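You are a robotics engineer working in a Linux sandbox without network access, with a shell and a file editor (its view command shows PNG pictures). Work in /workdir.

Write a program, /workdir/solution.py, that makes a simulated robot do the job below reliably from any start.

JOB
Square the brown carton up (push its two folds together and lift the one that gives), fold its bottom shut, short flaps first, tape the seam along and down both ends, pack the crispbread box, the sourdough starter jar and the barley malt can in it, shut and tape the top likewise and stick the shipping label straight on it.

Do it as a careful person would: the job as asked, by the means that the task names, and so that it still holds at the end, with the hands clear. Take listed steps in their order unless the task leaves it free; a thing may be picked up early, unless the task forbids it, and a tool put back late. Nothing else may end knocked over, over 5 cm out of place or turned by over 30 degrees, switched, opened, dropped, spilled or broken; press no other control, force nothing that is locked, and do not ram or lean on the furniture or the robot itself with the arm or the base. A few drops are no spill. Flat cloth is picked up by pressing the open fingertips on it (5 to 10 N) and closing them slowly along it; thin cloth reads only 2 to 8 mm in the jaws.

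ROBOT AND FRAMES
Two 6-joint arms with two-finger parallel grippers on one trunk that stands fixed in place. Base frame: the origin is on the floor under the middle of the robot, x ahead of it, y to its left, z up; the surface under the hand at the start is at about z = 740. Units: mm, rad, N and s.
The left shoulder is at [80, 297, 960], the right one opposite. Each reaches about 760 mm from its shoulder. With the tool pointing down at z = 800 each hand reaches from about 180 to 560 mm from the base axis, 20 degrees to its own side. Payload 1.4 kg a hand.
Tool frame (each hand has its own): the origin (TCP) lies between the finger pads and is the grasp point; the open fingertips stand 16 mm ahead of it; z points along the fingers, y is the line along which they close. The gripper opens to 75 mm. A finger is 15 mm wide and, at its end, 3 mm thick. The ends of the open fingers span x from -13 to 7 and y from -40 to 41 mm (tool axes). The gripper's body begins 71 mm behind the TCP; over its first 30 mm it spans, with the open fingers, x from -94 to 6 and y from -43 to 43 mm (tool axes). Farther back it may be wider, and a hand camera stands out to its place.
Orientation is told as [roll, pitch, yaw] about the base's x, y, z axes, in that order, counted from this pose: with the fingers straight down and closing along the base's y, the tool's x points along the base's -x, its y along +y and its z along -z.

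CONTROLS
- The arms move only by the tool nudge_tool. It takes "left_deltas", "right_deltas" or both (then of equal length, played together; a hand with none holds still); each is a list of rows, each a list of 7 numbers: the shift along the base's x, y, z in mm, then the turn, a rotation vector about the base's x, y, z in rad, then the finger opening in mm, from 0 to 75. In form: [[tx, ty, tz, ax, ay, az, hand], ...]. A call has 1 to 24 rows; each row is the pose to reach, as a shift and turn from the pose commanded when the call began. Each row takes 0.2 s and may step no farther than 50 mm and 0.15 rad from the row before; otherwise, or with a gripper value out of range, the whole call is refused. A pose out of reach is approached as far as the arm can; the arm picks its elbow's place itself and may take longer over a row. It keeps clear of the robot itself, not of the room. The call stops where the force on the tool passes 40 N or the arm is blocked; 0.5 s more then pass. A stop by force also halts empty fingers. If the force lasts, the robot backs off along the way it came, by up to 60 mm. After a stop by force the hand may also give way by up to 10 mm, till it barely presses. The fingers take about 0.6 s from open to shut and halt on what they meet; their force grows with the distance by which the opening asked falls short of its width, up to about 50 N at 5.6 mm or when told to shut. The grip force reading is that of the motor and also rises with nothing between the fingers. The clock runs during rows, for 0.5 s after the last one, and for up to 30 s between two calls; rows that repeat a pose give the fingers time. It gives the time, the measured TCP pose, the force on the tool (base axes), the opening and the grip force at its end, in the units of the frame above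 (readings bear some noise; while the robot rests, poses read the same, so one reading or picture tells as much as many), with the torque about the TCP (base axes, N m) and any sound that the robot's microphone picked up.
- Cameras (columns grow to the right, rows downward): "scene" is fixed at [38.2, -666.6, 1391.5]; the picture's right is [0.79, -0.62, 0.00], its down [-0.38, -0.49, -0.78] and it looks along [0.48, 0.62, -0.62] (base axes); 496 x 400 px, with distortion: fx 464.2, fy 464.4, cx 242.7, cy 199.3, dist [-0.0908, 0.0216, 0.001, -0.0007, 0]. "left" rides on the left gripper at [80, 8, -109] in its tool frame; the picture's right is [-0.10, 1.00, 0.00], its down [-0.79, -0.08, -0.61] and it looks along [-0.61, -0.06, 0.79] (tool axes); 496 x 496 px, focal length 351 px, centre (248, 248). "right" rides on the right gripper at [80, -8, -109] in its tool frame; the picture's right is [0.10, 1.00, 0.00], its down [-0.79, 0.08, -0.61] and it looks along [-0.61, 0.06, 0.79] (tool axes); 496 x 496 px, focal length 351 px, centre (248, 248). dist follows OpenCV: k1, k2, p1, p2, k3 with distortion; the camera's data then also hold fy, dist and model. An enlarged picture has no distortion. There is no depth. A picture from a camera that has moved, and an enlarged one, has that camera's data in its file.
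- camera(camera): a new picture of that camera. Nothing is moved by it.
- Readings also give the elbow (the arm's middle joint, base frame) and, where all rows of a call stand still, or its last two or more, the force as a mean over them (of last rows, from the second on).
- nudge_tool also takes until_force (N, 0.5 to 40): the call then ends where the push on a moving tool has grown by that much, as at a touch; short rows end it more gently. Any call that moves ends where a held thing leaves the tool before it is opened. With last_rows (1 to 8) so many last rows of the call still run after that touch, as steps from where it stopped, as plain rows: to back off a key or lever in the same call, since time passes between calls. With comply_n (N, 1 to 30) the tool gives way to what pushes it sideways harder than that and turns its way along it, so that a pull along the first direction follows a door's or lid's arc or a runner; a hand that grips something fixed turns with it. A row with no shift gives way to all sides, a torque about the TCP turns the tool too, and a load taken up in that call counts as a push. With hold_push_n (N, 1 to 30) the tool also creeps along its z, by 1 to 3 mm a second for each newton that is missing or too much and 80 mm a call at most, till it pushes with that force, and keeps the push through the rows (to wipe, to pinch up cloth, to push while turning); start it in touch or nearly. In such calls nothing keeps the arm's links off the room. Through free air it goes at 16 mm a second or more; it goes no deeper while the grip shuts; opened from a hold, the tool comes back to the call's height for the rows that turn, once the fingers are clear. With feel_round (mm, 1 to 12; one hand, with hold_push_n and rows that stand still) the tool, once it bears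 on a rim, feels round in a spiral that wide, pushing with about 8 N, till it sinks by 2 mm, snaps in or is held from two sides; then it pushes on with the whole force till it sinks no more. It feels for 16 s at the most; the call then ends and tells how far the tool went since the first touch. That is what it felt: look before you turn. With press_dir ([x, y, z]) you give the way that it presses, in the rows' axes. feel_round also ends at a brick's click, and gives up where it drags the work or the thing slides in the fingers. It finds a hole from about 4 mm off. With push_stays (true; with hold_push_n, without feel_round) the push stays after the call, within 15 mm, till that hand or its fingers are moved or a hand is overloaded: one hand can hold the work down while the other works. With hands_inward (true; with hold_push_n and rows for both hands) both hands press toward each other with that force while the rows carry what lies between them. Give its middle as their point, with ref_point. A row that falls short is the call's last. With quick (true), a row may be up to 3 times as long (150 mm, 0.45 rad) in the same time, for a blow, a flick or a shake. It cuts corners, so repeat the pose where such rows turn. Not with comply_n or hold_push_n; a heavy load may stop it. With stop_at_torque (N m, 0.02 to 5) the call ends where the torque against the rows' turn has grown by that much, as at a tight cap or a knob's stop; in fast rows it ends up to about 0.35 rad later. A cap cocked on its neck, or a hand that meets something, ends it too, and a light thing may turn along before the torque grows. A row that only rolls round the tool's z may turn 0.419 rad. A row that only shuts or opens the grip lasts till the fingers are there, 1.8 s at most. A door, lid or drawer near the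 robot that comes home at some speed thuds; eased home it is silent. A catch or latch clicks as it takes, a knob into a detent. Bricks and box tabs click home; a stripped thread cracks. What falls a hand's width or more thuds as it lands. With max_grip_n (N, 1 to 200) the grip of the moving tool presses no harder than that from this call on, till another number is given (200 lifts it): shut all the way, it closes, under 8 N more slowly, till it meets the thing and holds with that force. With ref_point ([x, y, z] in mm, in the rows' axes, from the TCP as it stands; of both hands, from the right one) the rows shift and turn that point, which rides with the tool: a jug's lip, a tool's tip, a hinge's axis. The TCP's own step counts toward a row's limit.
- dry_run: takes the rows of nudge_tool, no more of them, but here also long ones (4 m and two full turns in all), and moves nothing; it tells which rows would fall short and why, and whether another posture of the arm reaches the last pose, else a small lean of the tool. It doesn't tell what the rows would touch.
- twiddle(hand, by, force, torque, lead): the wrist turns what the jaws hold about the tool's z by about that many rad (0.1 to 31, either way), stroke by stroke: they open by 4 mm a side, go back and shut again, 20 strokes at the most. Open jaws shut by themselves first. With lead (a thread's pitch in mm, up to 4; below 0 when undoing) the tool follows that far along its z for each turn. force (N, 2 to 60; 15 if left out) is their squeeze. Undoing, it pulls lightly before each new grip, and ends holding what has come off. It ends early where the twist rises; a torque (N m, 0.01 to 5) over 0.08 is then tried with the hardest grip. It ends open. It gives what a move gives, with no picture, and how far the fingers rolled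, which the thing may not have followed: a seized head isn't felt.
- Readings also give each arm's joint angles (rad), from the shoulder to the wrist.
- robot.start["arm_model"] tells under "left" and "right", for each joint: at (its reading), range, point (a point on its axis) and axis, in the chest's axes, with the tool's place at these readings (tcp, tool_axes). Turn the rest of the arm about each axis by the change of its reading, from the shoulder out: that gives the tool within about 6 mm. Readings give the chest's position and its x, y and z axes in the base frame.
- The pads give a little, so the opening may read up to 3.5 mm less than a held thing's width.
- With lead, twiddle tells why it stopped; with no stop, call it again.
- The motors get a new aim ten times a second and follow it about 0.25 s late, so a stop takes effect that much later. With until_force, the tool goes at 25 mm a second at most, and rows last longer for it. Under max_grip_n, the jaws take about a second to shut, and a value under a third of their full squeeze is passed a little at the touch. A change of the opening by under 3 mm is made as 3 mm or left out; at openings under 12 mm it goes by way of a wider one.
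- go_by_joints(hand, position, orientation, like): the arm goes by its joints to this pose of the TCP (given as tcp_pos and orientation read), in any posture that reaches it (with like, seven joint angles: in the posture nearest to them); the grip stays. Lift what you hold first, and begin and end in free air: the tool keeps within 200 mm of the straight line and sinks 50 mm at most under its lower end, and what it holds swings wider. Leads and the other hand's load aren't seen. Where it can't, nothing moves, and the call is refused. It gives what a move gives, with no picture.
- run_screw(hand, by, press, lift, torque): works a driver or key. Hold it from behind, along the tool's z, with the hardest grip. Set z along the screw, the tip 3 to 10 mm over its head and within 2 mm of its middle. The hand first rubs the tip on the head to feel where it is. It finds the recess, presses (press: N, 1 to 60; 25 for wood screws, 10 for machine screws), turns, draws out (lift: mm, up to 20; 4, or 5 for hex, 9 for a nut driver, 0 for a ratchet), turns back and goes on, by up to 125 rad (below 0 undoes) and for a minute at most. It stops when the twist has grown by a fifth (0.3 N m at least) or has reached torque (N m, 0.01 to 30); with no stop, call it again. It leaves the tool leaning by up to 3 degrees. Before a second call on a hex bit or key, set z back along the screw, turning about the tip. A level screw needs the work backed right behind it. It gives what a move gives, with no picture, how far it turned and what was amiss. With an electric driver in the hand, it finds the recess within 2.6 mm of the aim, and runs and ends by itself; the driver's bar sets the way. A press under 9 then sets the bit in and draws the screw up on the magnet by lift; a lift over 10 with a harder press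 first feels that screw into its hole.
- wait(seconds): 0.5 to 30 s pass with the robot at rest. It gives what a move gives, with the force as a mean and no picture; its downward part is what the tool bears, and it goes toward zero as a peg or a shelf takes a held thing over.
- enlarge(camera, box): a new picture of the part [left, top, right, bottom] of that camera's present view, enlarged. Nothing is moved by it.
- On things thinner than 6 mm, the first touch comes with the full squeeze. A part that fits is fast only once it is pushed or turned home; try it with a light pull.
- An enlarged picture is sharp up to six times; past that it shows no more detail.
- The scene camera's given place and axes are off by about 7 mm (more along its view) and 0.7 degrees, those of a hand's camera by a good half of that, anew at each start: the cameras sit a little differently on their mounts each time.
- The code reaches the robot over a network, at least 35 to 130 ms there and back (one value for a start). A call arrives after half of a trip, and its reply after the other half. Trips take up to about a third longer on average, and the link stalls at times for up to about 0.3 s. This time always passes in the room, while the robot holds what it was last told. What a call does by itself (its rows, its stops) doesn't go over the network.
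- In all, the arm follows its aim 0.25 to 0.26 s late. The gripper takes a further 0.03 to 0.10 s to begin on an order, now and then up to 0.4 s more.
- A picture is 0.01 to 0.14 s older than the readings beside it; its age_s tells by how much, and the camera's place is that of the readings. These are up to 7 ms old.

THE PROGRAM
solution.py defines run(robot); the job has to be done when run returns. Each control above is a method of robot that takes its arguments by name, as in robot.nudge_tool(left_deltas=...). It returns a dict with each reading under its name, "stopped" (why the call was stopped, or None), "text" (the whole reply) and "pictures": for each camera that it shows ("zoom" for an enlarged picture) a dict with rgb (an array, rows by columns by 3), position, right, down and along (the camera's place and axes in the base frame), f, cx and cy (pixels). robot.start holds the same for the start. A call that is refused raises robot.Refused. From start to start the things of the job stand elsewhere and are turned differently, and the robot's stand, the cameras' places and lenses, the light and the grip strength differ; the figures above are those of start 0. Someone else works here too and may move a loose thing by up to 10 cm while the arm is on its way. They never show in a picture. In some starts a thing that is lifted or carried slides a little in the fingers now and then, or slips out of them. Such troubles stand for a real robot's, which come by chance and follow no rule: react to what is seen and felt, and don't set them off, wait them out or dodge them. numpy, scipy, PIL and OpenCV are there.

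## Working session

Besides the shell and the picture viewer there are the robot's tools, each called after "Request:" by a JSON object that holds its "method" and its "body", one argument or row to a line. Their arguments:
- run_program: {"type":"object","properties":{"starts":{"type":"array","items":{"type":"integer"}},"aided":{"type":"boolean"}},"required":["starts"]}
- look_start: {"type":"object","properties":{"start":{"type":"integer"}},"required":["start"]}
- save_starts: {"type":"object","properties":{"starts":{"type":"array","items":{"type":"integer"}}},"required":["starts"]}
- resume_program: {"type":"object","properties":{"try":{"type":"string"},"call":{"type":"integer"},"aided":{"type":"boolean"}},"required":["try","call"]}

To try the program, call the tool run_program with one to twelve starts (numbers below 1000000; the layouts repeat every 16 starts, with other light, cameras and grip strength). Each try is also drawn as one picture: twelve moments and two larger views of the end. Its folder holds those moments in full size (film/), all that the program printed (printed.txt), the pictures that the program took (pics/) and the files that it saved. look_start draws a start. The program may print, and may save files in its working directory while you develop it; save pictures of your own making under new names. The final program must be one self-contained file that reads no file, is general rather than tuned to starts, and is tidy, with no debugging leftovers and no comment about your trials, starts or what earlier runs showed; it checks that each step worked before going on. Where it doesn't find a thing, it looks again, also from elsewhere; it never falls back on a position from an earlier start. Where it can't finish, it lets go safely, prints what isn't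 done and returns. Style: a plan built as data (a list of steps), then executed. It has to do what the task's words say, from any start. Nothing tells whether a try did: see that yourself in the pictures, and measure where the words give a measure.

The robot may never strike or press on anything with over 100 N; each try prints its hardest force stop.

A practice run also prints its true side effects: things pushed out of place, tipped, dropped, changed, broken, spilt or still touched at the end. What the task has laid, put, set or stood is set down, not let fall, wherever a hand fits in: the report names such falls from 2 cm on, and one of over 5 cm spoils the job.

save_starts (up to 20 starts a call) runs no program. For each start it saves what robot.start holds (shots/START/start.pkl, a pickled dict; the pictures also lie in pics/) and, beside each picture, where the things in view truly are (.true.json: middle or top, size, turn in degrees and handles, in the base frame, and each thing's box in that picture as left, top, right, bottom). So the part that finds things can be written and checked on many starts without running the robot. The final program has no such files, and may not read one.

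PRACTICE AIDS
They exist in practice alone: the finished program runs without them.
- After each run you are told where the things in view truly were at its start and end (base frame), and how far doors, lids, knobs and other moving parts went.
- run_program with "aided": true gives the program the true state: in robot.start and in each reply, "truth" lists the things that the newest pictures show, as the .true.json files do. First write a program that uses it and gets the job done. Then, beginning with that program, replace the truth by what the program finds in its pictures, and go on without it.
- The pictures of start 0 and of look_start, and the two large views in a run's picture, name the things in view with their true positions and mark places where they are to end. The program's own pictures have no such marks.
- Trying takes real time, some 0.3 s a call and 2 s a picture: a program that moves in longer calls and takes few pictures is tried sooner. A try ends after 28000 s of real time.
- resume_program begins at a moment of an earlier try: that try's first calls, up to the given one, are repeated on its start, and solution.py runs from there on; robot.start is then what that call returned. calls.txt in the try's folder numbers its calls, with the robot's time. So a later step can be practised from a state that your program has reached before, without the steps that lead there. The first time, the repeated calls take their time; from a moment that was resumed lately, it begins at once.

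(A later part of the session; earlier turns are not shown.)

Request:
{"method": "run_program", "body": {
  "starts": [157,108,112,120],
  "aided": true
}}

```text
start 157: the program ran to its end; ended at 340 s after 241 calls; force stops 0; side effects: none; picture: runs/127_start157/film.png
truly, at the start (base frame, mm): brown carton middle [389.0, 123.0, 742.0], turned -76.0 degrees; crispbread box middle [329.0, 316.0, 773.0], turned 159.0 degrees; brown carton inside top [345.0, 113.0, 818.0], turned -76.0 degrees; sourdough starter jar middle [301.0, -286.0, 776.0], turned -79.0 degrees; barley malt can middle [341.0, -203.0, 775.0], turned -29.0 degrees; shipping label middle [489.0, 364.0, 815.0], turned -119.0 degrees; brown carton back bottom flap middle [339.0, -44.0, 751.0], turned to 0.0 degrees (shut 90.0, open 0.0); label feeder middle [511.0, 352.0, 777.0], turned -119.0 degrees; brown carton left wall middle [380.0, 157.0, 748.0], turned to 2.0 degrees (shut 90.0, open 0.0); brown carton back wall middle [425.0, -22.0, 751.0], turned to 178.0 degrees (shut 90.0, open 0.0); brown carton left top flap middle [463.0, 178.0, 748.0], turned to 0.0 degrees (shut 90.0, open 0.0); brown carton right wall middle [434.0, -56.0, 744.0], turned to 2.0 degrees (shut 90.0, open 0.0); brown carton front bottom flap middle [303.0, 102.0, 742.0], turned to 0.0 degrees (shut 90.0, open 0.0); brown carton left bottom flap middle [298.0, 137.0, 748.0], turned to 0.0 degrees (shut 90.0, open 0.0); brown carton front top flap middle [475.0, 145.0, 742.0], turned to 0.0 degrees (shut 90.0, open 0.0); brown carton back top flap middle [511.0, 0.0, 751.0], turned to 0.0 degrees (shut 90.0, open 0.0)
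truly, at the end (base frame, mm): brown carton middle [389.0, 123.0, 742.0], turned -76.0 degrees; brown carton inside top [345.0, 113.0, 818.0], turned -76.0 degrees; sourdough starter jar middle [277.0, -349.0, 776.0], turned -79.0 degrees; barley malt can middle [371.0, -360.0, 775.0], turned -22.0 degrees; shipping label middle [489.0, 364.0, 815.0], turned -119.0 degrees; red tape gun middle [596.0, -301.0, 769.0], turned -8.0 degrees; brown carton right bottom flap middle [351.0, -77.0, 744.0], turned to -0.0 degrees (shut 90.0, open 0.0); brown carton right wall middle [434.0, -56.0, 744.0], turned to 2.0 degrees (shut 90.0, open 0.0); brown carton back bottom flap middle [339.0, -44.0, 751.0], turned to 0.0 degrees (shut 90.0, open 0.0); brown carton back wall middle [425.0, -22.0, 751.0], turned to 178.0 degrees (shut 90.0, open 0.0); brown carton left bottom flap middle [298.0, 137.0, 748.0], turned to 0.0 degrees (shut 90.0, open 0.0); brown carton left wall middle [380.0, 157.0, 748.0], turned to 2.0 degrees (shut 90.0, open 0.0); brown carton back top flap middle [511.0, 0.0, 751.0], turned to 0.0 degrees (shut 90.0, open 0.0); brown carton front bottom flap middle [303.0, 102.0, 742.0], turned to 0.0 degrees (shut 90.0, open 0.0); label feeder middle [511.0, 352.0, 777.0], turned -119.0 degrees; bakery door lever middle [88.0, 636.0, 1021.0], turned to -0.0 degrees (shut 0.0, open 40.0)
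truly, parts that move: brown carton back bottom flap turns from 90 (shut) to 0 (open) degrees: 0 at the start, 0 to 0 on the way, 0 at the end; brown carton left wall turns from 90 (shut) to 0 (open) degrees: 2 at the start, 2 to 2 on the way, 2 at the end; brown carton back wall turns from 90 (shut) to 0 (open) degrees: 178 at the start, 178 to 178 on the way, 178 at the end; brown carton left top flap turns from 90 (shut) to 0 (open) degrees: 0 at the start, 0 to 0 on the way, 0 at the end; brown carton right wall turns from 90 (shut) to 0 (open) degrees: 2 at the start, 2 to 2 on the way, 2 at the end; brown carton front bottom flap turns from 90 (shut) to 0 (open) degrees: 0 at the start, 0 to 0 on the way, 0 at the end; brown carton left bottom flap turns from 90 (shut) to 0 (open) degrees: 0 at the start, 0 to 0 on the way, 0 at the end; brown carton front top flap turns from 90 (shut) to 0 (open) degrees: 0 at the start, 0 to 0 on the way, 0 at the end

start 108: the program ran to its end; ended at 327 s after 228 calls; force stops 0; side effects: none; picture: runs/127_start108/film.png
truly, at the start (base frame, mm): crispbread box middle [448.0, 308.0, 773.0], turned -41.0 degrees; brown carton inside top [501.0, 40.0, 818.0], turned -156.0 degrees; sourdough starter jar middle [349.0, -284.0, 776.0], turned -136.0 degrees; barley malt can middle [321.0, -429.0, 775.0], turned 161.0 degrees; shipping label middle [580.0, 315.0, 815.0], turned -95.0 degrees; brown carton right wall middle [349.0, -75.0, 744.0], turned to 2.0 degrees (shut 90.0, open 0.0); brown carton back wall middle [382.0, -61.0, 751.0], turned to 178.0 degrees (shut 90.0, open 0.0); brown carton right top flap middle [384.0, -153.0, 744.0], turned to -0.0 degrees (shut 90.0, open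 0.0); brown carton back top flap middle [417.0, -142.0, 751.0], turned to 0.0 degrees (shut 90.0, open 0.0); brown carton right bottom flap middle [316.0, 3.0, 744.0], turned to -0.0 degrees (shut 90.0, open 0.0); brown carton back bottom flap middle [346.0, 21.0, 751.0], turned to 0.0 degrees (shut 90.0, open 0.0); brown carton front bottom flap middle [484.0, 81.0, 742.0], turned to 0.0 degrees (shut 90.0, open 0.0); brown carton front top flap middle [555.0, -82.0, 742.0], turned to 0.0 degrees (shut 90.0, open 0.0); brown carton left bottom flap middle [517.0, 91.0, 748.0], turned to 0.0 degrees (shut 90.0, open 0.0); brown carton left wall middle [551.0, 13.0, 748.0], turned to 2.0 degrees (shut 90.0, open 0.0); brown carton left top flap middle [585.0, -65.0, 748.0], turned to 0.0 degrees (shut 90.0, open 0.0)
truly, at the end (base frame, mm): crispbread box middle [403.0, 340.0, 773.0], turned 7.0 degrees; brown carton inside top [501.0, 40.0, 818.0], turned -156.0 degrees; sourdough starter jar middle [291.0, -320.0, 776.0], turned -136.0 degrees; barley malt can middle [291.0, -428.0, 775.0], turned 161.0 degrees; shipping label middle [580.0, 315.0, 815.0], turned -95.0 degrees; red tape gun middle [588.0, -353.0, 769.0], turned 2.0 degrees; bakery door lever middle [139.0, 536.0, 1021.0], turned to -0.0 degrees (shut 0.0, open 40.0); brown carton back top flap middle [417.0, -142.0, 751.0], turned to 0.5 degrees (shut 90.0, open 0.0); brown carton front top flap middle [555.0, -82.0, 742.0], turned to 0.0 degrees (shut 90.0, open 0.0); brown carton back wall middle [382.0, -61.0, 751.0], turned to 178.0 degrees (shut 90.0, open 0.0); brown carton left top flap middle [585.0, -65.0, 748.0], turned to 0.4 degrees (shut 90.0, open 0.0); brown carton back bottom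 flap middle [346.0, 21.0, 751.0], turned to 0.0 degrees (shut 90.0, open 0.0); brown carton right bottom flap middle [316.0, 3.0, 744.0], turned to -0.0 degrees (shut 90.0, open 0.0); brown carton left wall middle [551.0, 13.0, 748.0], turned to 2.0 degrees (shut 90.0, open 0.0); brown carton front bottom flap middle [484.0, 81.0, 742.0], turned to 0.0 degrees (shut 90.0, open 0.0); label feeder middle [606.0, 313.0, 777.0], turned -95.0 degrees
truly, parts that move: brown carton right wall turns from 90 (shut) to 0 (open) degrees: 2 at the start, 2 to 2 on the way, 2 at the end; brown carton back wall turns from 90 (shut) to 0 (open) degrees: 178 at the start, 178 to 178 on the way, 178 at the end; brown carton right top flap turns from 90 (shut) to 0 (open) degrees: -0 at the start, -0.1 to -0 on the way, -0.1 at the end; brown carton back top flap turns from 90 (shut) to 0 (open) degrees: 0 at the start, 0 to 0.5 on the way, 0.5 at the end; brown carton right bottom flap turns from 90 (shut) to 0 (open) degrees: -0 at the start, -0 to -0 on the way, -0 at the end; brown carton back bottom flap turns from 90 (shut) to 0 (open) degrees: 0 at the start, 0 to 0 on the way, 0 at the end; brown carton front bottom flap turns from 90 (shut) to 0 (open) degrees: 0 at the start, 0 to 0 on the way, 0 at the end; brown carton front top flap turns from 90 (shut) to 0 (open) degrees: 0 at the start, 0 to 0 on the way, 0 at the end

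start 112: the program ran to its end; ended at 388 s after 250 calls; force stops 0; side effects: none; picture: runs/127_start112/film.png
truly, at the start (base frame, mm): crispbread box middle [314.0, 205.0, 773.0], turned -85.0 degrees; brown carton inside top [468.0, 148.0, 818.0], turned -87.0 degrees; sourdough starter jar middle [312.0, -245.0, 776.0], turned -141.0 degrees; barley malt can middle [451.0, -432.0, 775.0], turned -88.0 degrees; shipping label middle [594.0, 367.0, 815.0], turned -102.0 degrees; brown carton left bottom flap middle [426.0, 181.0, 748.0], turned to 0.0 degrees (shut 90.0, open 0.0); brown carton front bottom flap middle [423.0, 146.0, 742.0], turned to 0.0 degrees (shut 90.0, open 0.0); brown carton back bottom flap middle [431.0, -4.0, 751.0], turned to 0.0 degrees (shut 90.0, open 0.0); brown carton right bottom flap middle [436.0, -38.0, 744.0], turned to -0.0 degrees (shut 90.0, open 0.0); brown carton left wall middle [511.0, 185.0, 748.0], turned to 2.0 degrees (shut 90.0, open 0.0); brown carton right wall middle [521.0, -35.0, 744.0], turned to 2.0 degrees (shut 90.0, open 0.0); brown carton back wall middle [519.0, 1.0, 751.0], turned to 178.0 degrees (shut 90.0, open 0.0); brown carton left top flap middle [595.0, 190.0, 748.0], turned to 0.0 degrees (shut 90.0, open 0.0); brown carton front top flap middle [601.0, 155.0, 742.0], turned to 0.0 degrees (shut 90.0, open 0.0); label feeder middle [620.0, 362.0, 777.0], turned -102.0 degrees; brown carton right top flap middle [606.0, -30.0, 744.0], turned to -0.0 degrees (shut 90.0, open 0.0)
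truly, at the end (base frame, mm): brown carton middle [512.0, 150.0, 742.0], turned -87.0 degrees; crispbread box middle [320.0, 375.0, 773.0], turned 16.0 degrees; brown carton inside top [468.0, 148.0, 818.0], turned -87.0 degrees; sourdough starter jar middle [312.0, -283.0, 776.0], turned -139.0 degrees; barley malt can middle [451.0, -432.0, 775.0], turned -88.0 degrees; shipping label middle [594.0, 367.0, 815.0], turned -102.0 degrees; red tape gun middle [558.0, -291.0, 769.0], turned 10.0 degrees; brown carton right bottom flap middle [436.0, -38.0, 744.0], turned to -0.0 degrees (shut 90.0, open 0.0); brown carton right wall middle [521.0, -35.0, 744.0], turned to 2.0 degrees (shut 90.0, open 0.0); brown carton left bottom flap middle [426.0, 181.0, 748.0], turned to 0.0 degrees (shut 90.0, open 0.0); brown carton back bottom flap middle [431.0, -4.0, 751.0], turned to 0.4 degrees (shut 90.0, open 0.0); brown carton front bottom flap middle [424.0, 146.0, 742.0], turned to 0.0 degrees (shut 90.0, open 0.0); brown carton back wall middle [519.0, 1.0, 751.0], turned to 178.0 degrees (shut 90.0, open 0.0); brown carton right top flap middle [606.0, -30.0, 744.0], turned to 0.0 degrees (shut 90.0, open 0.0); brown carton left wall middle [511.0, 185.0, 748.0], turned to 2.0 degrees (shut 90.0, open 0.0); brown carton back top flap middle [608.0, 5.0, 751.0], turned to 0.0 degrees (shut 90.0, open 0.0)
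truly, parts that move: brown carton left bottom flap turns from 90 (shut) to 0 (open) degrees: 0 at the start, 0 to 0 on the way, 0 at the end; brown carton front bottom flap turns from 90 (shut) to 0 (open) degrees: 0 at the start, 0 to 0 on the way, 0 at the end; brown carton back bottom flap turns from 90 (shut) to 0 (open) degrees: 0 at the start, 0 to 0.5 on the way, 0.4 at the end; brown carton right bottom flap turns from 90 (shut) to 0 (open) degrees: -0 at the start, -0 to -0 on the way, -0 at the end; brown carton left wall turns from 90 (shut) to 0 (open) degrees: 2 at the start, 2 to 2 on the way, 2 at the end; brown carton right wall turns from 90 (shut) to 0 (open) degrees: 2 at the start, 2 to 2 on the way, 2 at the end; brown carton back wall turns from 90 (shut) to 0 (open) degrees: 178 at the start, 178 to 178 on the way, 178 at the end; brown carton left top flap turns from 90 (shut) to 0 (open) degrees: 0 at the start, 0 to 0 on the way, 0 at the end

start 120: the program ran to its end; ended at 337 s after 243 calls; force stops 1, the hardest at 42 N; side effects: pk gun is still touched; picture: runs/127_start120/film.png
truly, at the start (base frame, mm): brown carton middle [409.0, 92.0, 742.0], turned -50.0 degrees; crispbread box middle [342.0, 339.0, 773.0], turned -52.0 degrees; brown carton inside top [375.0, 63.0, 818.0], turned -50.0 degrees; sourdough starter jar middle [450.0, -228.0, 776.0], turned -179.0 degrees; barley malt can middle [320.0, -235.0, 775.0], turned -104.0 degrees; shipping label middle [503.0, 473.0, 815.0], turned -58.0 degrees; brown carton front bottom flap middle [341.0, 35.0, 742.0], turned to 0.0 degrees (shut 90.0, open 0.0); brown carton left bottom flap middle [321.0, 65.0, 748.0], turned to 0.0 degrees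 (shut 90.0, open 0.0); brown carton left wall middle [387.0, 119.0, 748.0], turned to 2.0 degrees (shut 90.0, open 0.0); brown carton left top flap middle [452.0, 173.0, 748.0], turned to 0.0 degrees (shut 90.0, open 0.0); brown carton back bottom flap middle [436.0, -80.0, 751.0], turned to 0.0 degrees (shut 90.0, open 0.0); brown carton front top flap middle [477.0, 148.0, 742.0], turned to 0.0 degrees (shut 90.0, open 0.0); brown carton right bottom flap middle [462.0, -105.0, 744.0], turned to -0.0 degrees (shut 90.0, open 0.0); brown carton back wall middle [505.0, -24.0, 751.0], turned to 178.0 degrees (shut 90.0, open 0.0); label feeder middle [525.0, 487.0, 777.0], turned -58.0 degrees; brown carton back top flap middle [573.0, 33.0, 751.0], turned to 0.0 degrees (shut 90.0, open 0.0)
truly, at the end (base frame, mm): crispbread box middle [342.0, 391.0, 773.0], turned 19.0 degrees; brown carton inside top [375.0, 64.0, 818.0], turned -51.0 degrees; sourdough starter jar middle [435.0, -305.0, 776.0], turned 172.0 degrees; barley malt can middle [314.0, -261.0, 775.0], turned -103.0 degrees; shipping label middle [503.0, 473.0, 815.0], turned -58.0 degrees; red tape gun middle [667.0, -191.0, 860.0], turned -2.0 degrees; brown carton right bottom flap middle [461.0, -104.0, 744.0], turned to 0.0 degrees (shut 90.0, open 0.0); brown carton back bottom flap middle [436.0, -80.0, 751.0], turned to 0.4 degrees (shut 90.0, open 0.0); brown carton back wall middle [504.0, -23.0, 751.0], turned to 178.0 degrees (shut 90.0, open 0.0); brown carton right top flap middle [592.0, 3.0, 744.0], turned to 0.0 degrees (shut 90.0, open 0.0); brown carton back top flap middle [573.0, 33.0, 751.0], turned to 0.0 degrees (shut 90.0, open 0.0); brown carton left wall middle [387.0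, 120.0, 748.0], turned to 2.0 degrees (shut 90.0, open 0.0); brown carton left top flap middle [453.0, 174.0, 748.0], turned to 0.0 degrees (shut 90.0, open 0.0); brown carton left bottom flap middle [321.0, 66.0, 748.0], turned to 0.0 degrees (shut 90.0, open 0.0); brown carton front top flap middle [478.0, 149.0, 742.0], turned to -0.0 degrees (shut 90.0, open 0.0); brown carton front bottom flap middle [341.0, 36.0, 742.0], turned to 0.0 degrees (shut 90.0, open 0.0)
truly, parts that move: brown carton front bottom flap turns from 90 (shut) to 0 (open) degrees: 0 at the start, 0 to 0 on the way, 0 at the end; brown carton left bottom flap turns from 90 (shut) to 0 (open) degrees: 0 at the start, 0 to 0 on the way, 0 at the end; brown carton left wall turns from 90 (shut) to 0 (open) degrees: 2 at the start, 2 to 2 on the way, 2 at the end; brown carton left top flap turns from 90 (shut) to 0 (open) degrees: 0 at the start, 0 to 0 on the way, 0 at the end; brown carton back bottom flap turns from 90 (shut) to 0 (open) degrees: 0 at the start, 0 to 0.5 on the way, 0.4 at the end; brown carton front top flap turns from 90 (shut) to 0 (open) degrees: 0 at the start, 0 to 0 on the way, -0 at the end; brown carton right bottom flap turns from 90 (shut) to 0 (open) degrees: -0 at the start, -0 to -0 on the way, 0 at the end; brown carton back wall turns from 90 (shut) to 0 (open) degrees: 178 at the start, 178 to 178 on the way, 178 at the end
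```

```bash
cd /workdir; cp solution_122.py solution.py; for s in 157 108 112 120; do echo "=== $s"; grep -E "^(RAISE|LAY|MISPLACE|DROP|RETRIEVED|TROUBLE|Error|== step [0-9]+ .*END)|GUN " runs/127_start$s/log.txt | sed -E 's/ < .*//; s/np.True_/T/; s/np.False_/F/; s/np.float64//' | cut -c1-150 | awk 'BEGIN{ORS=""} /^(HANDOVER|LAY)/{print " | "$0; next} {print "\n"$0}'; echo; done
```

```text
=== 157

MISPLACE 26
RAISE at -75.0 lean 15 cam -1 ease 26 [598.8 -302.0 769.0] -8 True | LAY [425.0 -220.0 769.0] 5
[101] GUN misplaced [422.0, -222.0, 769.0] y5.0 t0 home [598.8 -302.0 769.0] -8
TROUBLE 2 Trouble('misplaced') misplace:2848
RETRIEVED ('tape gun [424.3 -222.1 769.0] yaw 5.0 | err [2.3 -0.1 0.0] yaw 5.0 tilt 0', T, (0.79))
RAISE at -75.0 lean 15 cam -1 ease 26 [424.3 -222.1 769.0] 5 True | LAY [465.0 -265.5 769.0] -30
RAISE at -115.0 lean 35 cam -1 ease 29 [462.8 -265.9 769.0] -31 True | LAY [598.8 -302.0 769.0] -8
[158] GUN back [599.0, -301.0, 769.0] y-8.0 t0 home [598.8 -302.0 769.0] -8
MISPLACE 26
RAISE at -75.0 lean 15 cam -1 ease 26 [601.2 -302.2 769.0] -8 True | LAY [505.0 -220.0 769.0] 70
[182] GUN misplaced [503.0, -219.0, 769.0] y70.0 t0 home [598.8 -302.0 769.0] -8
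TROUBLE 5 Trouble('misplaced') misplace:2848
RETRIEVED ('tape gun [504.5 -219.8 769.0] yaw 70.4 | err [1.5 -0.8 0.0] yaw 70.0 tilt 0', T, (0.64))
RAISE at -75.0 lean 15 cam -1 ease 26 [504.5 -219.8 769.0] 70 True | LAY [465.0 -265.5 769.0] -30
RAISE at -115.0 lean 35 cam -1 ease 29 [464.7 -265.1 769.0] -30 True | LAY [598.8 -302.0 769.0] -8
[241] GUN back [596.0, -301.0, 769.0] y-8.0 t0 home [598.8 -302.0 769.0] -8
== step 8 after call 241 clock 339.6 real 582 END
=== 108

MISPLACE 23
RAISE at -75.0 lean 0 cam -1 ease 25 [591.6 -350.7 769.0] 2 True | LAY [555.0 -420.0 769.0] 25
[96] GUN misplaced [551.0, -424.0, 769.0] y25.0 t0 home [591.6 -350.7 769.0] 2
TROUBLE 2 Trouble('misplaced') misplace:2848
RETRIEVED ('tape gun [556.1 -421.7 769.0] yaw 24.0 | err [5.1 2.3 0.0] yaw 25.0 tilt 0', T, (0.77))
RAISE at -75.0 lean 0 cam -1 ease 24 [556.1 -421.7 769.0] 24 True | LAY [515.0 -333.9 769.0] -30
RAISE at -115.0 lean 35 cam -1 ease 24 [511.1 -330.9 769.0] -30 True | LAY [591.6 -350.7 769.0] 2
[151] GUN back [581.0, -354.0, 769.0] y2.0 t0 home [591.6 -350.7 769.0] 2
MISPLACE 26
RAISE at -75.0 lean 15 cam -1 ease 26 [584.3 -351.5 769.0] 2 True | LAY [555.0 -260.0 769.0] -90
[173] GUN misplaced [548.0, -263.0, 769.0] y-90.0 t0 home [591.6 -350.7 769.0] 2
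TROUBLE 5 Trouble('misplaced') misplace:2848
RETRIEVED ('tape gun [552.3 -260.8 769.0] yaw -89.7 | err [4.3 2.2 0.0] yaw -90.0 tilt 0', T, (0.8))
RAISE at -75.0 lean 15 cam -1 ease 26 [552.3 -260.8 769.0] -90 True | LAY [615.0 -383.9 769.0] 0
RAISE at -115.0 lean 35 cam -1 ease 23 [612.2 -383.6 769.0] 0 True | LAY [591.6 -350.7 769.0] 2
[228] GUN back [588.0, -353.0, 769.0] y2.0 t0 home [591.6 -350.7 769.0] 2
== step 8 after call 228 clock 326.4 real 559 END
=== 112

MISPLACE 7
RAISE at -75.0 lean 0 cam -1 ease 25 [566.7 -294.0 769.0] 10 True | LAY [355.0 -140.0 769.0] 5
[83] GUN misplaced [351.0, -143.0, 771.0] y5.0 t2 home [566.7 -294.0 769.0] 10
TROUBLE 2 Trouble('misplaced') misplace:2848
RETRIEVED ('tape gun [354.4 -140.7 769.0] yaw 4.0 | err [3.4 2.3 -2.0] yaw 5.0 tilt 2', T, (0.72))
RAISE at -75.0 lean 0 cam -1 ease 25 [354.4 -140.7 769.0] 4 True | LAY [465.0 -189.7 769.0] -30
RAISE at -115.0 lean 35 cam -1 ease 23 [460.3 -191.0 769.0] -31 True | LAY [566.7 -294.0 769.0] 10
[140] GUN back [554.0, -296.0, 769.0] y10.0 t0 home [566.7 -294.0 769.0] 10
MISPLACE 25
RAISE at -75.0 lean 0 cam -1 ease 25 [557.3 -297.9 769.0] 9 True | LAY [515.0 -220.0 769.0] -90
[164] GUN misplaced [509.0, -218.0, 769.0] y-90.0 t0 home [566.7 -294.0 769.0] 10
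TROUBLE 5 Trouble('misplaced') misplace:2848
RETRIEVED ('tape gun [511.3 -219.2 769.0] yaw -90.6 | err [2.3 -1.2 0.0] yaw -90.0 tilt 0', T, (0.84))
RAISE at -75.0 lean 0 cam -1 ease 25 [511.3 -219.2 769.0] -91 True | LAY [515.0 -239.7 769.0] -30
RAISE at -115.0 lean 35 cam -1 ease 26 [507.5 -242.6 769.0] -32 True | LAY [566.7 -294.0 769.0] 10
TROUBLE 6 Trouble('stopped in row 12 (right hand): the held thing left the tool') after_stop:507
RETRIEVED ('tape gun [581.0 -269.9 769.0] yaw -5.8 | err [4.0 -0.9 0.0] yaw -6.0 tilt 0', T, (0.89))
RAISE at -115.0 lean 35 cam -1 ease -9 [581.0 -269.9 769.0] -6 True | LAY [566.7 -294.0 769.0] 10
[250] GUN back [558.0, -291.0, 769.0] y10.0 t0 home [566.7 -294.0 769.0] 10
== step 8 after call 250 clock 387.2 real 654 END
=== 120

MISPLACE 5
RAISE at -125.0 lean 0 cam -1 ease 15 [658.8 -205.4 769.0] -6 True | LAY [355.0 -140.0 769.0] 5
TROUBLE 2 Trouble('the arms cannot go that way') run:492 | LAY [658.8 -205.4 769.0] -6
[116] GUN back [660.0, -205.0, 769.0] y-6.0 t0 home [658.8 -205.4 769.0] -6
MISPLACE 4
RAISE at -75.0 lean 15 cam -1 ease 26 [661.8 -204.8 769.0] -7 True | LAY [555.0 -220.0 769.0] -90
[139] GUN misplaced [549.0, -221.0, 769.0] y-90.0 t0 home [658.8 -205.4 769.0] -6
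TROUBLE 5 Trouble('misplaced') misplace:2848
RETRIEVED ('tape gun [550.6 -221.7 769.0] yaw -89.7 | err [1.6 -0.7 0.0] yaw -90.0 tilt 0', T, (0.78))
RAISE at -125.0 lean -30 cam 1 ease 6 [550.6 -221.7 769.0] -90 True | LAY [515.0 -164.0 769.0] -60
RAISE at -115.0 lean 35 cam -1 ease 7 [526.0 -169.5 769.0] -63 True | LAY [658.8 -205.4 769.0] -6
TROUBLE 6 Trouble('stopped in row 4 (right hand): the force on the tool passed its limit at 42 N (the readings are from after the stop)') after_stop:5 | LAY [658.8 -205.4 769.0] -6
TROUBLE 6 Trouble('the tape gun does not go down') set_down:1543
== step 99 after call 243 clock 337.4 real 594 END FAILED
```

```bash
cd /workdir && cmp solution.py solution_122.py && echo same && diff -ru src_122 src | head -300; ls runs | tail -20
```

```text
same
diff -ru src_122/60_goods.py src/60_goods.py
--- src_122/60_goods.py	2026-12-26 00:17:05.970278783 +0000
+++ src/60_goods.py	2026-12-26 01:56:39.381290046 +0000
@@ -46,7 +46,7 @@
     arms.grip([hand], 0, thing.width, thing.squeeze)
     if not bench.grips(hand, thing):
         raise Trouble(f'the fingers have missed the {thing.name}')
-    if thing.name != GUN.name or thing.pose.gap_to(expected)[0] > 20:
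+    if thing.name != GUN.name or thing.pose.gap_to(expected)[0] > 20 and expected.gap_to(bench.homes[GUN.name])[0] < 45:
         bench.homes[thing.name] = thing.pose
     bench.hold(hand, thing, arms.pose(hand).inv() * thing.pose)
 
diff -ru src_122/80_tape.py src/80_tape.py
--- src_122/80_tape.py	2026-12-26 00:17:05.970406992 +0000
+++ src/80_tape.py	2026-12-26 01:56:39.381081696 +0000
@@ -2,8 +2,12 @@
 
 # ---------------------------------------------------------------- the tape gun
 
-GUN_GRIP = {'right': Pose((-115, HANDLE_Y, 3), tool_axes(vec(sin(35), 0, -cos(35)), -X)),
-            'left': Pose((-50, HANDLE_Y, 0), tool_axes(vec(sin(10), 0, cos(10)), X))}
+def handle_grip(at, lean, camera):
+    """A tool pose, in the gun's axes, that takes the handle from above, with the camera toward the nose (1) or the tail."""
+    return Pose((at, HANDLE_Y, 3), tool_axes(vec(sin(lean), 0, -cos(lean)), camera * X))
+
+
+GUN_GRIP = {'right': handle_grip(-115, 35, -1), 'left': Pose((-50, HANDLE_Y, 0), tool_axes(vec(sin(10), 0, cos(10)), X))}
 HANDOVER = placed(vec(420, -140, 1110), turn(Y, 45) @ turn(X, 90), vec(-75, HANDLE_Y, 0))
 
 
@@ -31,13 +35,52 @@
         raise Trouble('the fingers have missed the tape gun')
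 
 
-def pick_gun(bench):
-    bench.go({'left': HOME['left']})
-    take(bench, 'right', bench.things[GUN.name], GUN_GRIP['right'], 60)
+def raise_gun(bench, grip):
+    take(bench, 'right', bench.things[GUN.name], grip, 60)
     bench.lift('right', 75)
     bench.look_in_hand('right', ['right'])
 
 
+def lay_gun(bench, pose):
+    bench.go({'right': pose.shifted(45 * Z) * bench.held['right'].pose.inv()}, pace=25)
+    bench.arms.run({'right': Way(pose.shifted(22 * Z) * bench.look_in_hand('right', ['right']).pose.inv(), pace=8)})
+    set_down(bench, 'right', pose, 60)
+    bench.look(bench.things[GUN.name], ['right'])
+
+
+def shift_gun(bench):
+    """Where the usual grip has no room, another one takes the gun to a place where it has."""
+    gun, room = bench.things[GUN.name], bench.blocks([GUN.name])
+
+    def ease(thing, grip=GUN_GRIP['right']):
+        return min(20.0, grip_ease(bench, 'right', thing, grip))
+
+    def fitness(goal):
+        hovering = goal.pose(gun.balls[:, :3]) + 40 * Z
+        return min(ease(goal), *[off_block(hovering, gun.balls[:, 3], *part) + 5 for part in room])
+
+    def best(choices, merit, count):
+        return sorted(((merit(choice), choice) for choice in choices), key=lambda pair: -pair[0])[:count]
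+
+    if ease(gun) > -12:
+        return
+    grips = [handle_grip(*values) for values in itertools.product((-75, -100, -125), (15, 0, 30, -15, -30), (-1, 1))]
+    goals = [gun.moved(lying(x, y, gun.pose.p[2], yaw)) for yaw in (0, -30, 30, -60, 60)
+             for x in np.arange(bench.edge + 110, 680, 50) for y in np.arange(bench.ends[0] + 70, -150, 50)]
+    pairs = itertools.product(best(grips, lambda grip: ease(gun, grip), 10), best(goals, fitness, 60))
+    merit, grip, goal = max(((min(here, there, ease(goal, grip)), grip, goal) for (here, grip), (there, goal) in pairs),
+                            key=lambda choice: choice[0])
+    if merit > ease(gun) + 10:
+        raise_gun(bench, grip)
+        lay_gun(bench, goal.pose)
+
+
+def pick_gun(bench):
+    bench.go({'left': HOME['left']})
+    shift_gun(bench)
+    raise_gun(bench, GUN_GRIP['right'])
+
+
 def put_gun_back(bench):
     def astray(leeway):
         shift, angle = bench.things[GUN.name].pose.gap_to(home)
@@ -51,10 +94,7 @@
         if not bench.held and astray(leeway):
             pick_gun(bench)
         if bench.held:
-            bench.go({'right': home.shifted(45 * Z) * bench.held['right'].pose.inv()}, pace=25)
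-            bench.arms.run({'right': Way(home.shifted(22 * Z) * bench.look_in_hand('right', ['right']).pose.inv(), pace=8)})
-            set_down(bench, 'right', home, 60)
-            bench.look(bench.things[GUN.name], ['right'])
+            lay_gun(bench, home)
     if astray(42):
         raise Trouble('the tape gun is not back in its place')
 
123_start146
123_start151
123_start154
123_start157
123_start161
123_start167
124_start108
124_start112
124_start115
124_start118
124_start120
124_start122
124_start123
124_start157
125_start108
126_start108
127_start108
127_start112
127_start120
127_start157
```

```bash
cd /workdir && ls runs/127_start120; tail -60 runs/127_start120/printed.txt; cat dev/exp.py
```

```text
calls.txt
film
film.png
find179_gun.pkl
log.txt
pics
printed.txt
see032.jpg
see043.jpg
see046.jpg
see057.jpg
see060.jpg
see071.jpg
see076.jpg
see083.jpg
see087.jpg
see104.jpg
see107.jpg
see115.jpg
see120.jpg
see127.jpg
see131.jpg
see138.jpg
see148.jpg
see157.jpg
see165.jpg
see168.jpg
see175.jpg
see179.jpg
see183.jpg
see192.jpg
see195.jpg
see208.jpg
see212.jpg
snap116_back.jpg
snap139_misplaced.jpg
solution.py
step0.pkl
step1.pkl
step2.pkl
step2_1.pkl
step3.pkl
step4.pkl
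step5.pkl
step5_1.pkl
step6.pkl
step6_1.pkl
step99.pkl
TRIES = 4
def gun_truth(bench, tag):
    v = bench.eyes.scene_view(vec(480, -250, TABLE), 900); cv2.imwrite(f'snap{Dev.n:03d}_{tag}.jpg', (v.rgb - 4).clip(0, 255).astype(np.uint8)[:, :, ::-1])
    print(f'[{Dev.n}] GUN', tag, true_of('tape gun'), 'home', f1(bench.homes[GUN.name].p), round(bench.homes[GUN.name].yaw))
def once(f):
    done = []
    def g(bench):
        if not done: done.append(1); f(bench)
    return g
def dropping(low, high):
    def drop(bench):
        arms = bench.arms; rng = np.random.default_rng(int(abs(bench.homes[GUN.name].p[0]) * 1000 + low * 100))
        pick_gun(bench); bench.go({'right': HANDOVER * bench.held['right'].pose.inv()}, pace=25)
        tool = bench.homes[GUN.name].shifted(45 * Z) * bench.held['right'].pose.inv()
        stages = Router(arms, bench.blocks()).stages({'right': tool}, 25); share = rng.uniform(low, high)
        arms.run(*stages[:int(share * len(stages))]); print('DROP at', round(share, 2), f1(arms.tip('right')))
        arms.run({'right': Way(arms.aim('right'), 50, rest=4)}); arms.grip(['right'], 0); gun_truth(bench, 'dropped')
        raise Trouble('dropped')
    return once(drop)
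def misplacing(wanted):
    def misplace(bench):
        gun = bench.things[GUN.name]; room = bench.blocks([GUN.name]); best = None
        grips = [handle_grip(*v) for v in itertools.product((-75, -100, -125), (15, 0, 30), (-1,))]
        grips = [(grip_ease(bench, 'right', gun, g), g) for g in grips]
        for yaw, x, y in itertools.product(wanted, np.arange(bench.edge + 60, 620, 40), range(-420, -100, 40)):
            goal = gun.moved(lying(x, y, gun.pose.p[2], yaw))
            if grip_ease(bench, 'right', goal, GUN_GRIP['right']) > -22: continue
            free = min(off_block(goal.pose(gun.balls[:, :3]) + 40 * Z, gun.balls[:, 3], *p) + 5 for p in room)
            if best and free < best[0]: continue
            for e, g in grips:
                m = min(e, free, grip_ease(bench, 'right', goal, g))
                if not best or m > best[0]: best = m, g, goal
        print('MISPLACE', best and round(best[0]))
        if not best or best[0] < -3: return
        bench.go({'left': HOME['left']}); raise_gun(bench, best[1]); lay_gun(bench, best[2].pose); gun_truth(bench, 'misplaced')
        bench.things.pop(GUN.name); bench.lost[GUN.name] = best[2].pose.p
        raise Trouble('misplaced')
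    return once(misplace)
_retrieve = Bench.retrieve
def retrieve(self, name):
    r = _retrieve(self, name); print('RETRIEVED', r and (truth_line(r), r.upright, round(r.match, 2))); return r
Bench.retrieve = retrieve
_raise, _lay, _hand = raise_gun, lay_gun, hand_over
def raise_gun(bench, grip):
    g = bench.things[GUN.name]; print('RAISE at', grip.p[0], 'lean %.0f cam %.0f ease %.0f' % (np.degrees(np.arcsin(grip.R[0, 2])), np.sign(grip.R[0, 0]), grip_ease(bench, 'right', g, grip)), f1(g.pose.p), round(g.pose.yaw), g.upright); _raise(bench, grip)
def lay_gun(bench, pose): print('LAY', f1(pose.p), round(pose.yaw)); _lay(bench, pose)
BACK = [Step('back', put_gun_back), Step('truth', lambda b: gun_truth(b, 'back'))]
def run(robot):
    dev_plan(robot, plan=PLAN[:2] + [Step('mis', misplacing((25, 5))), *BACK, Step('mis', misplacing((-90, -70, 70))), *BACK])
```

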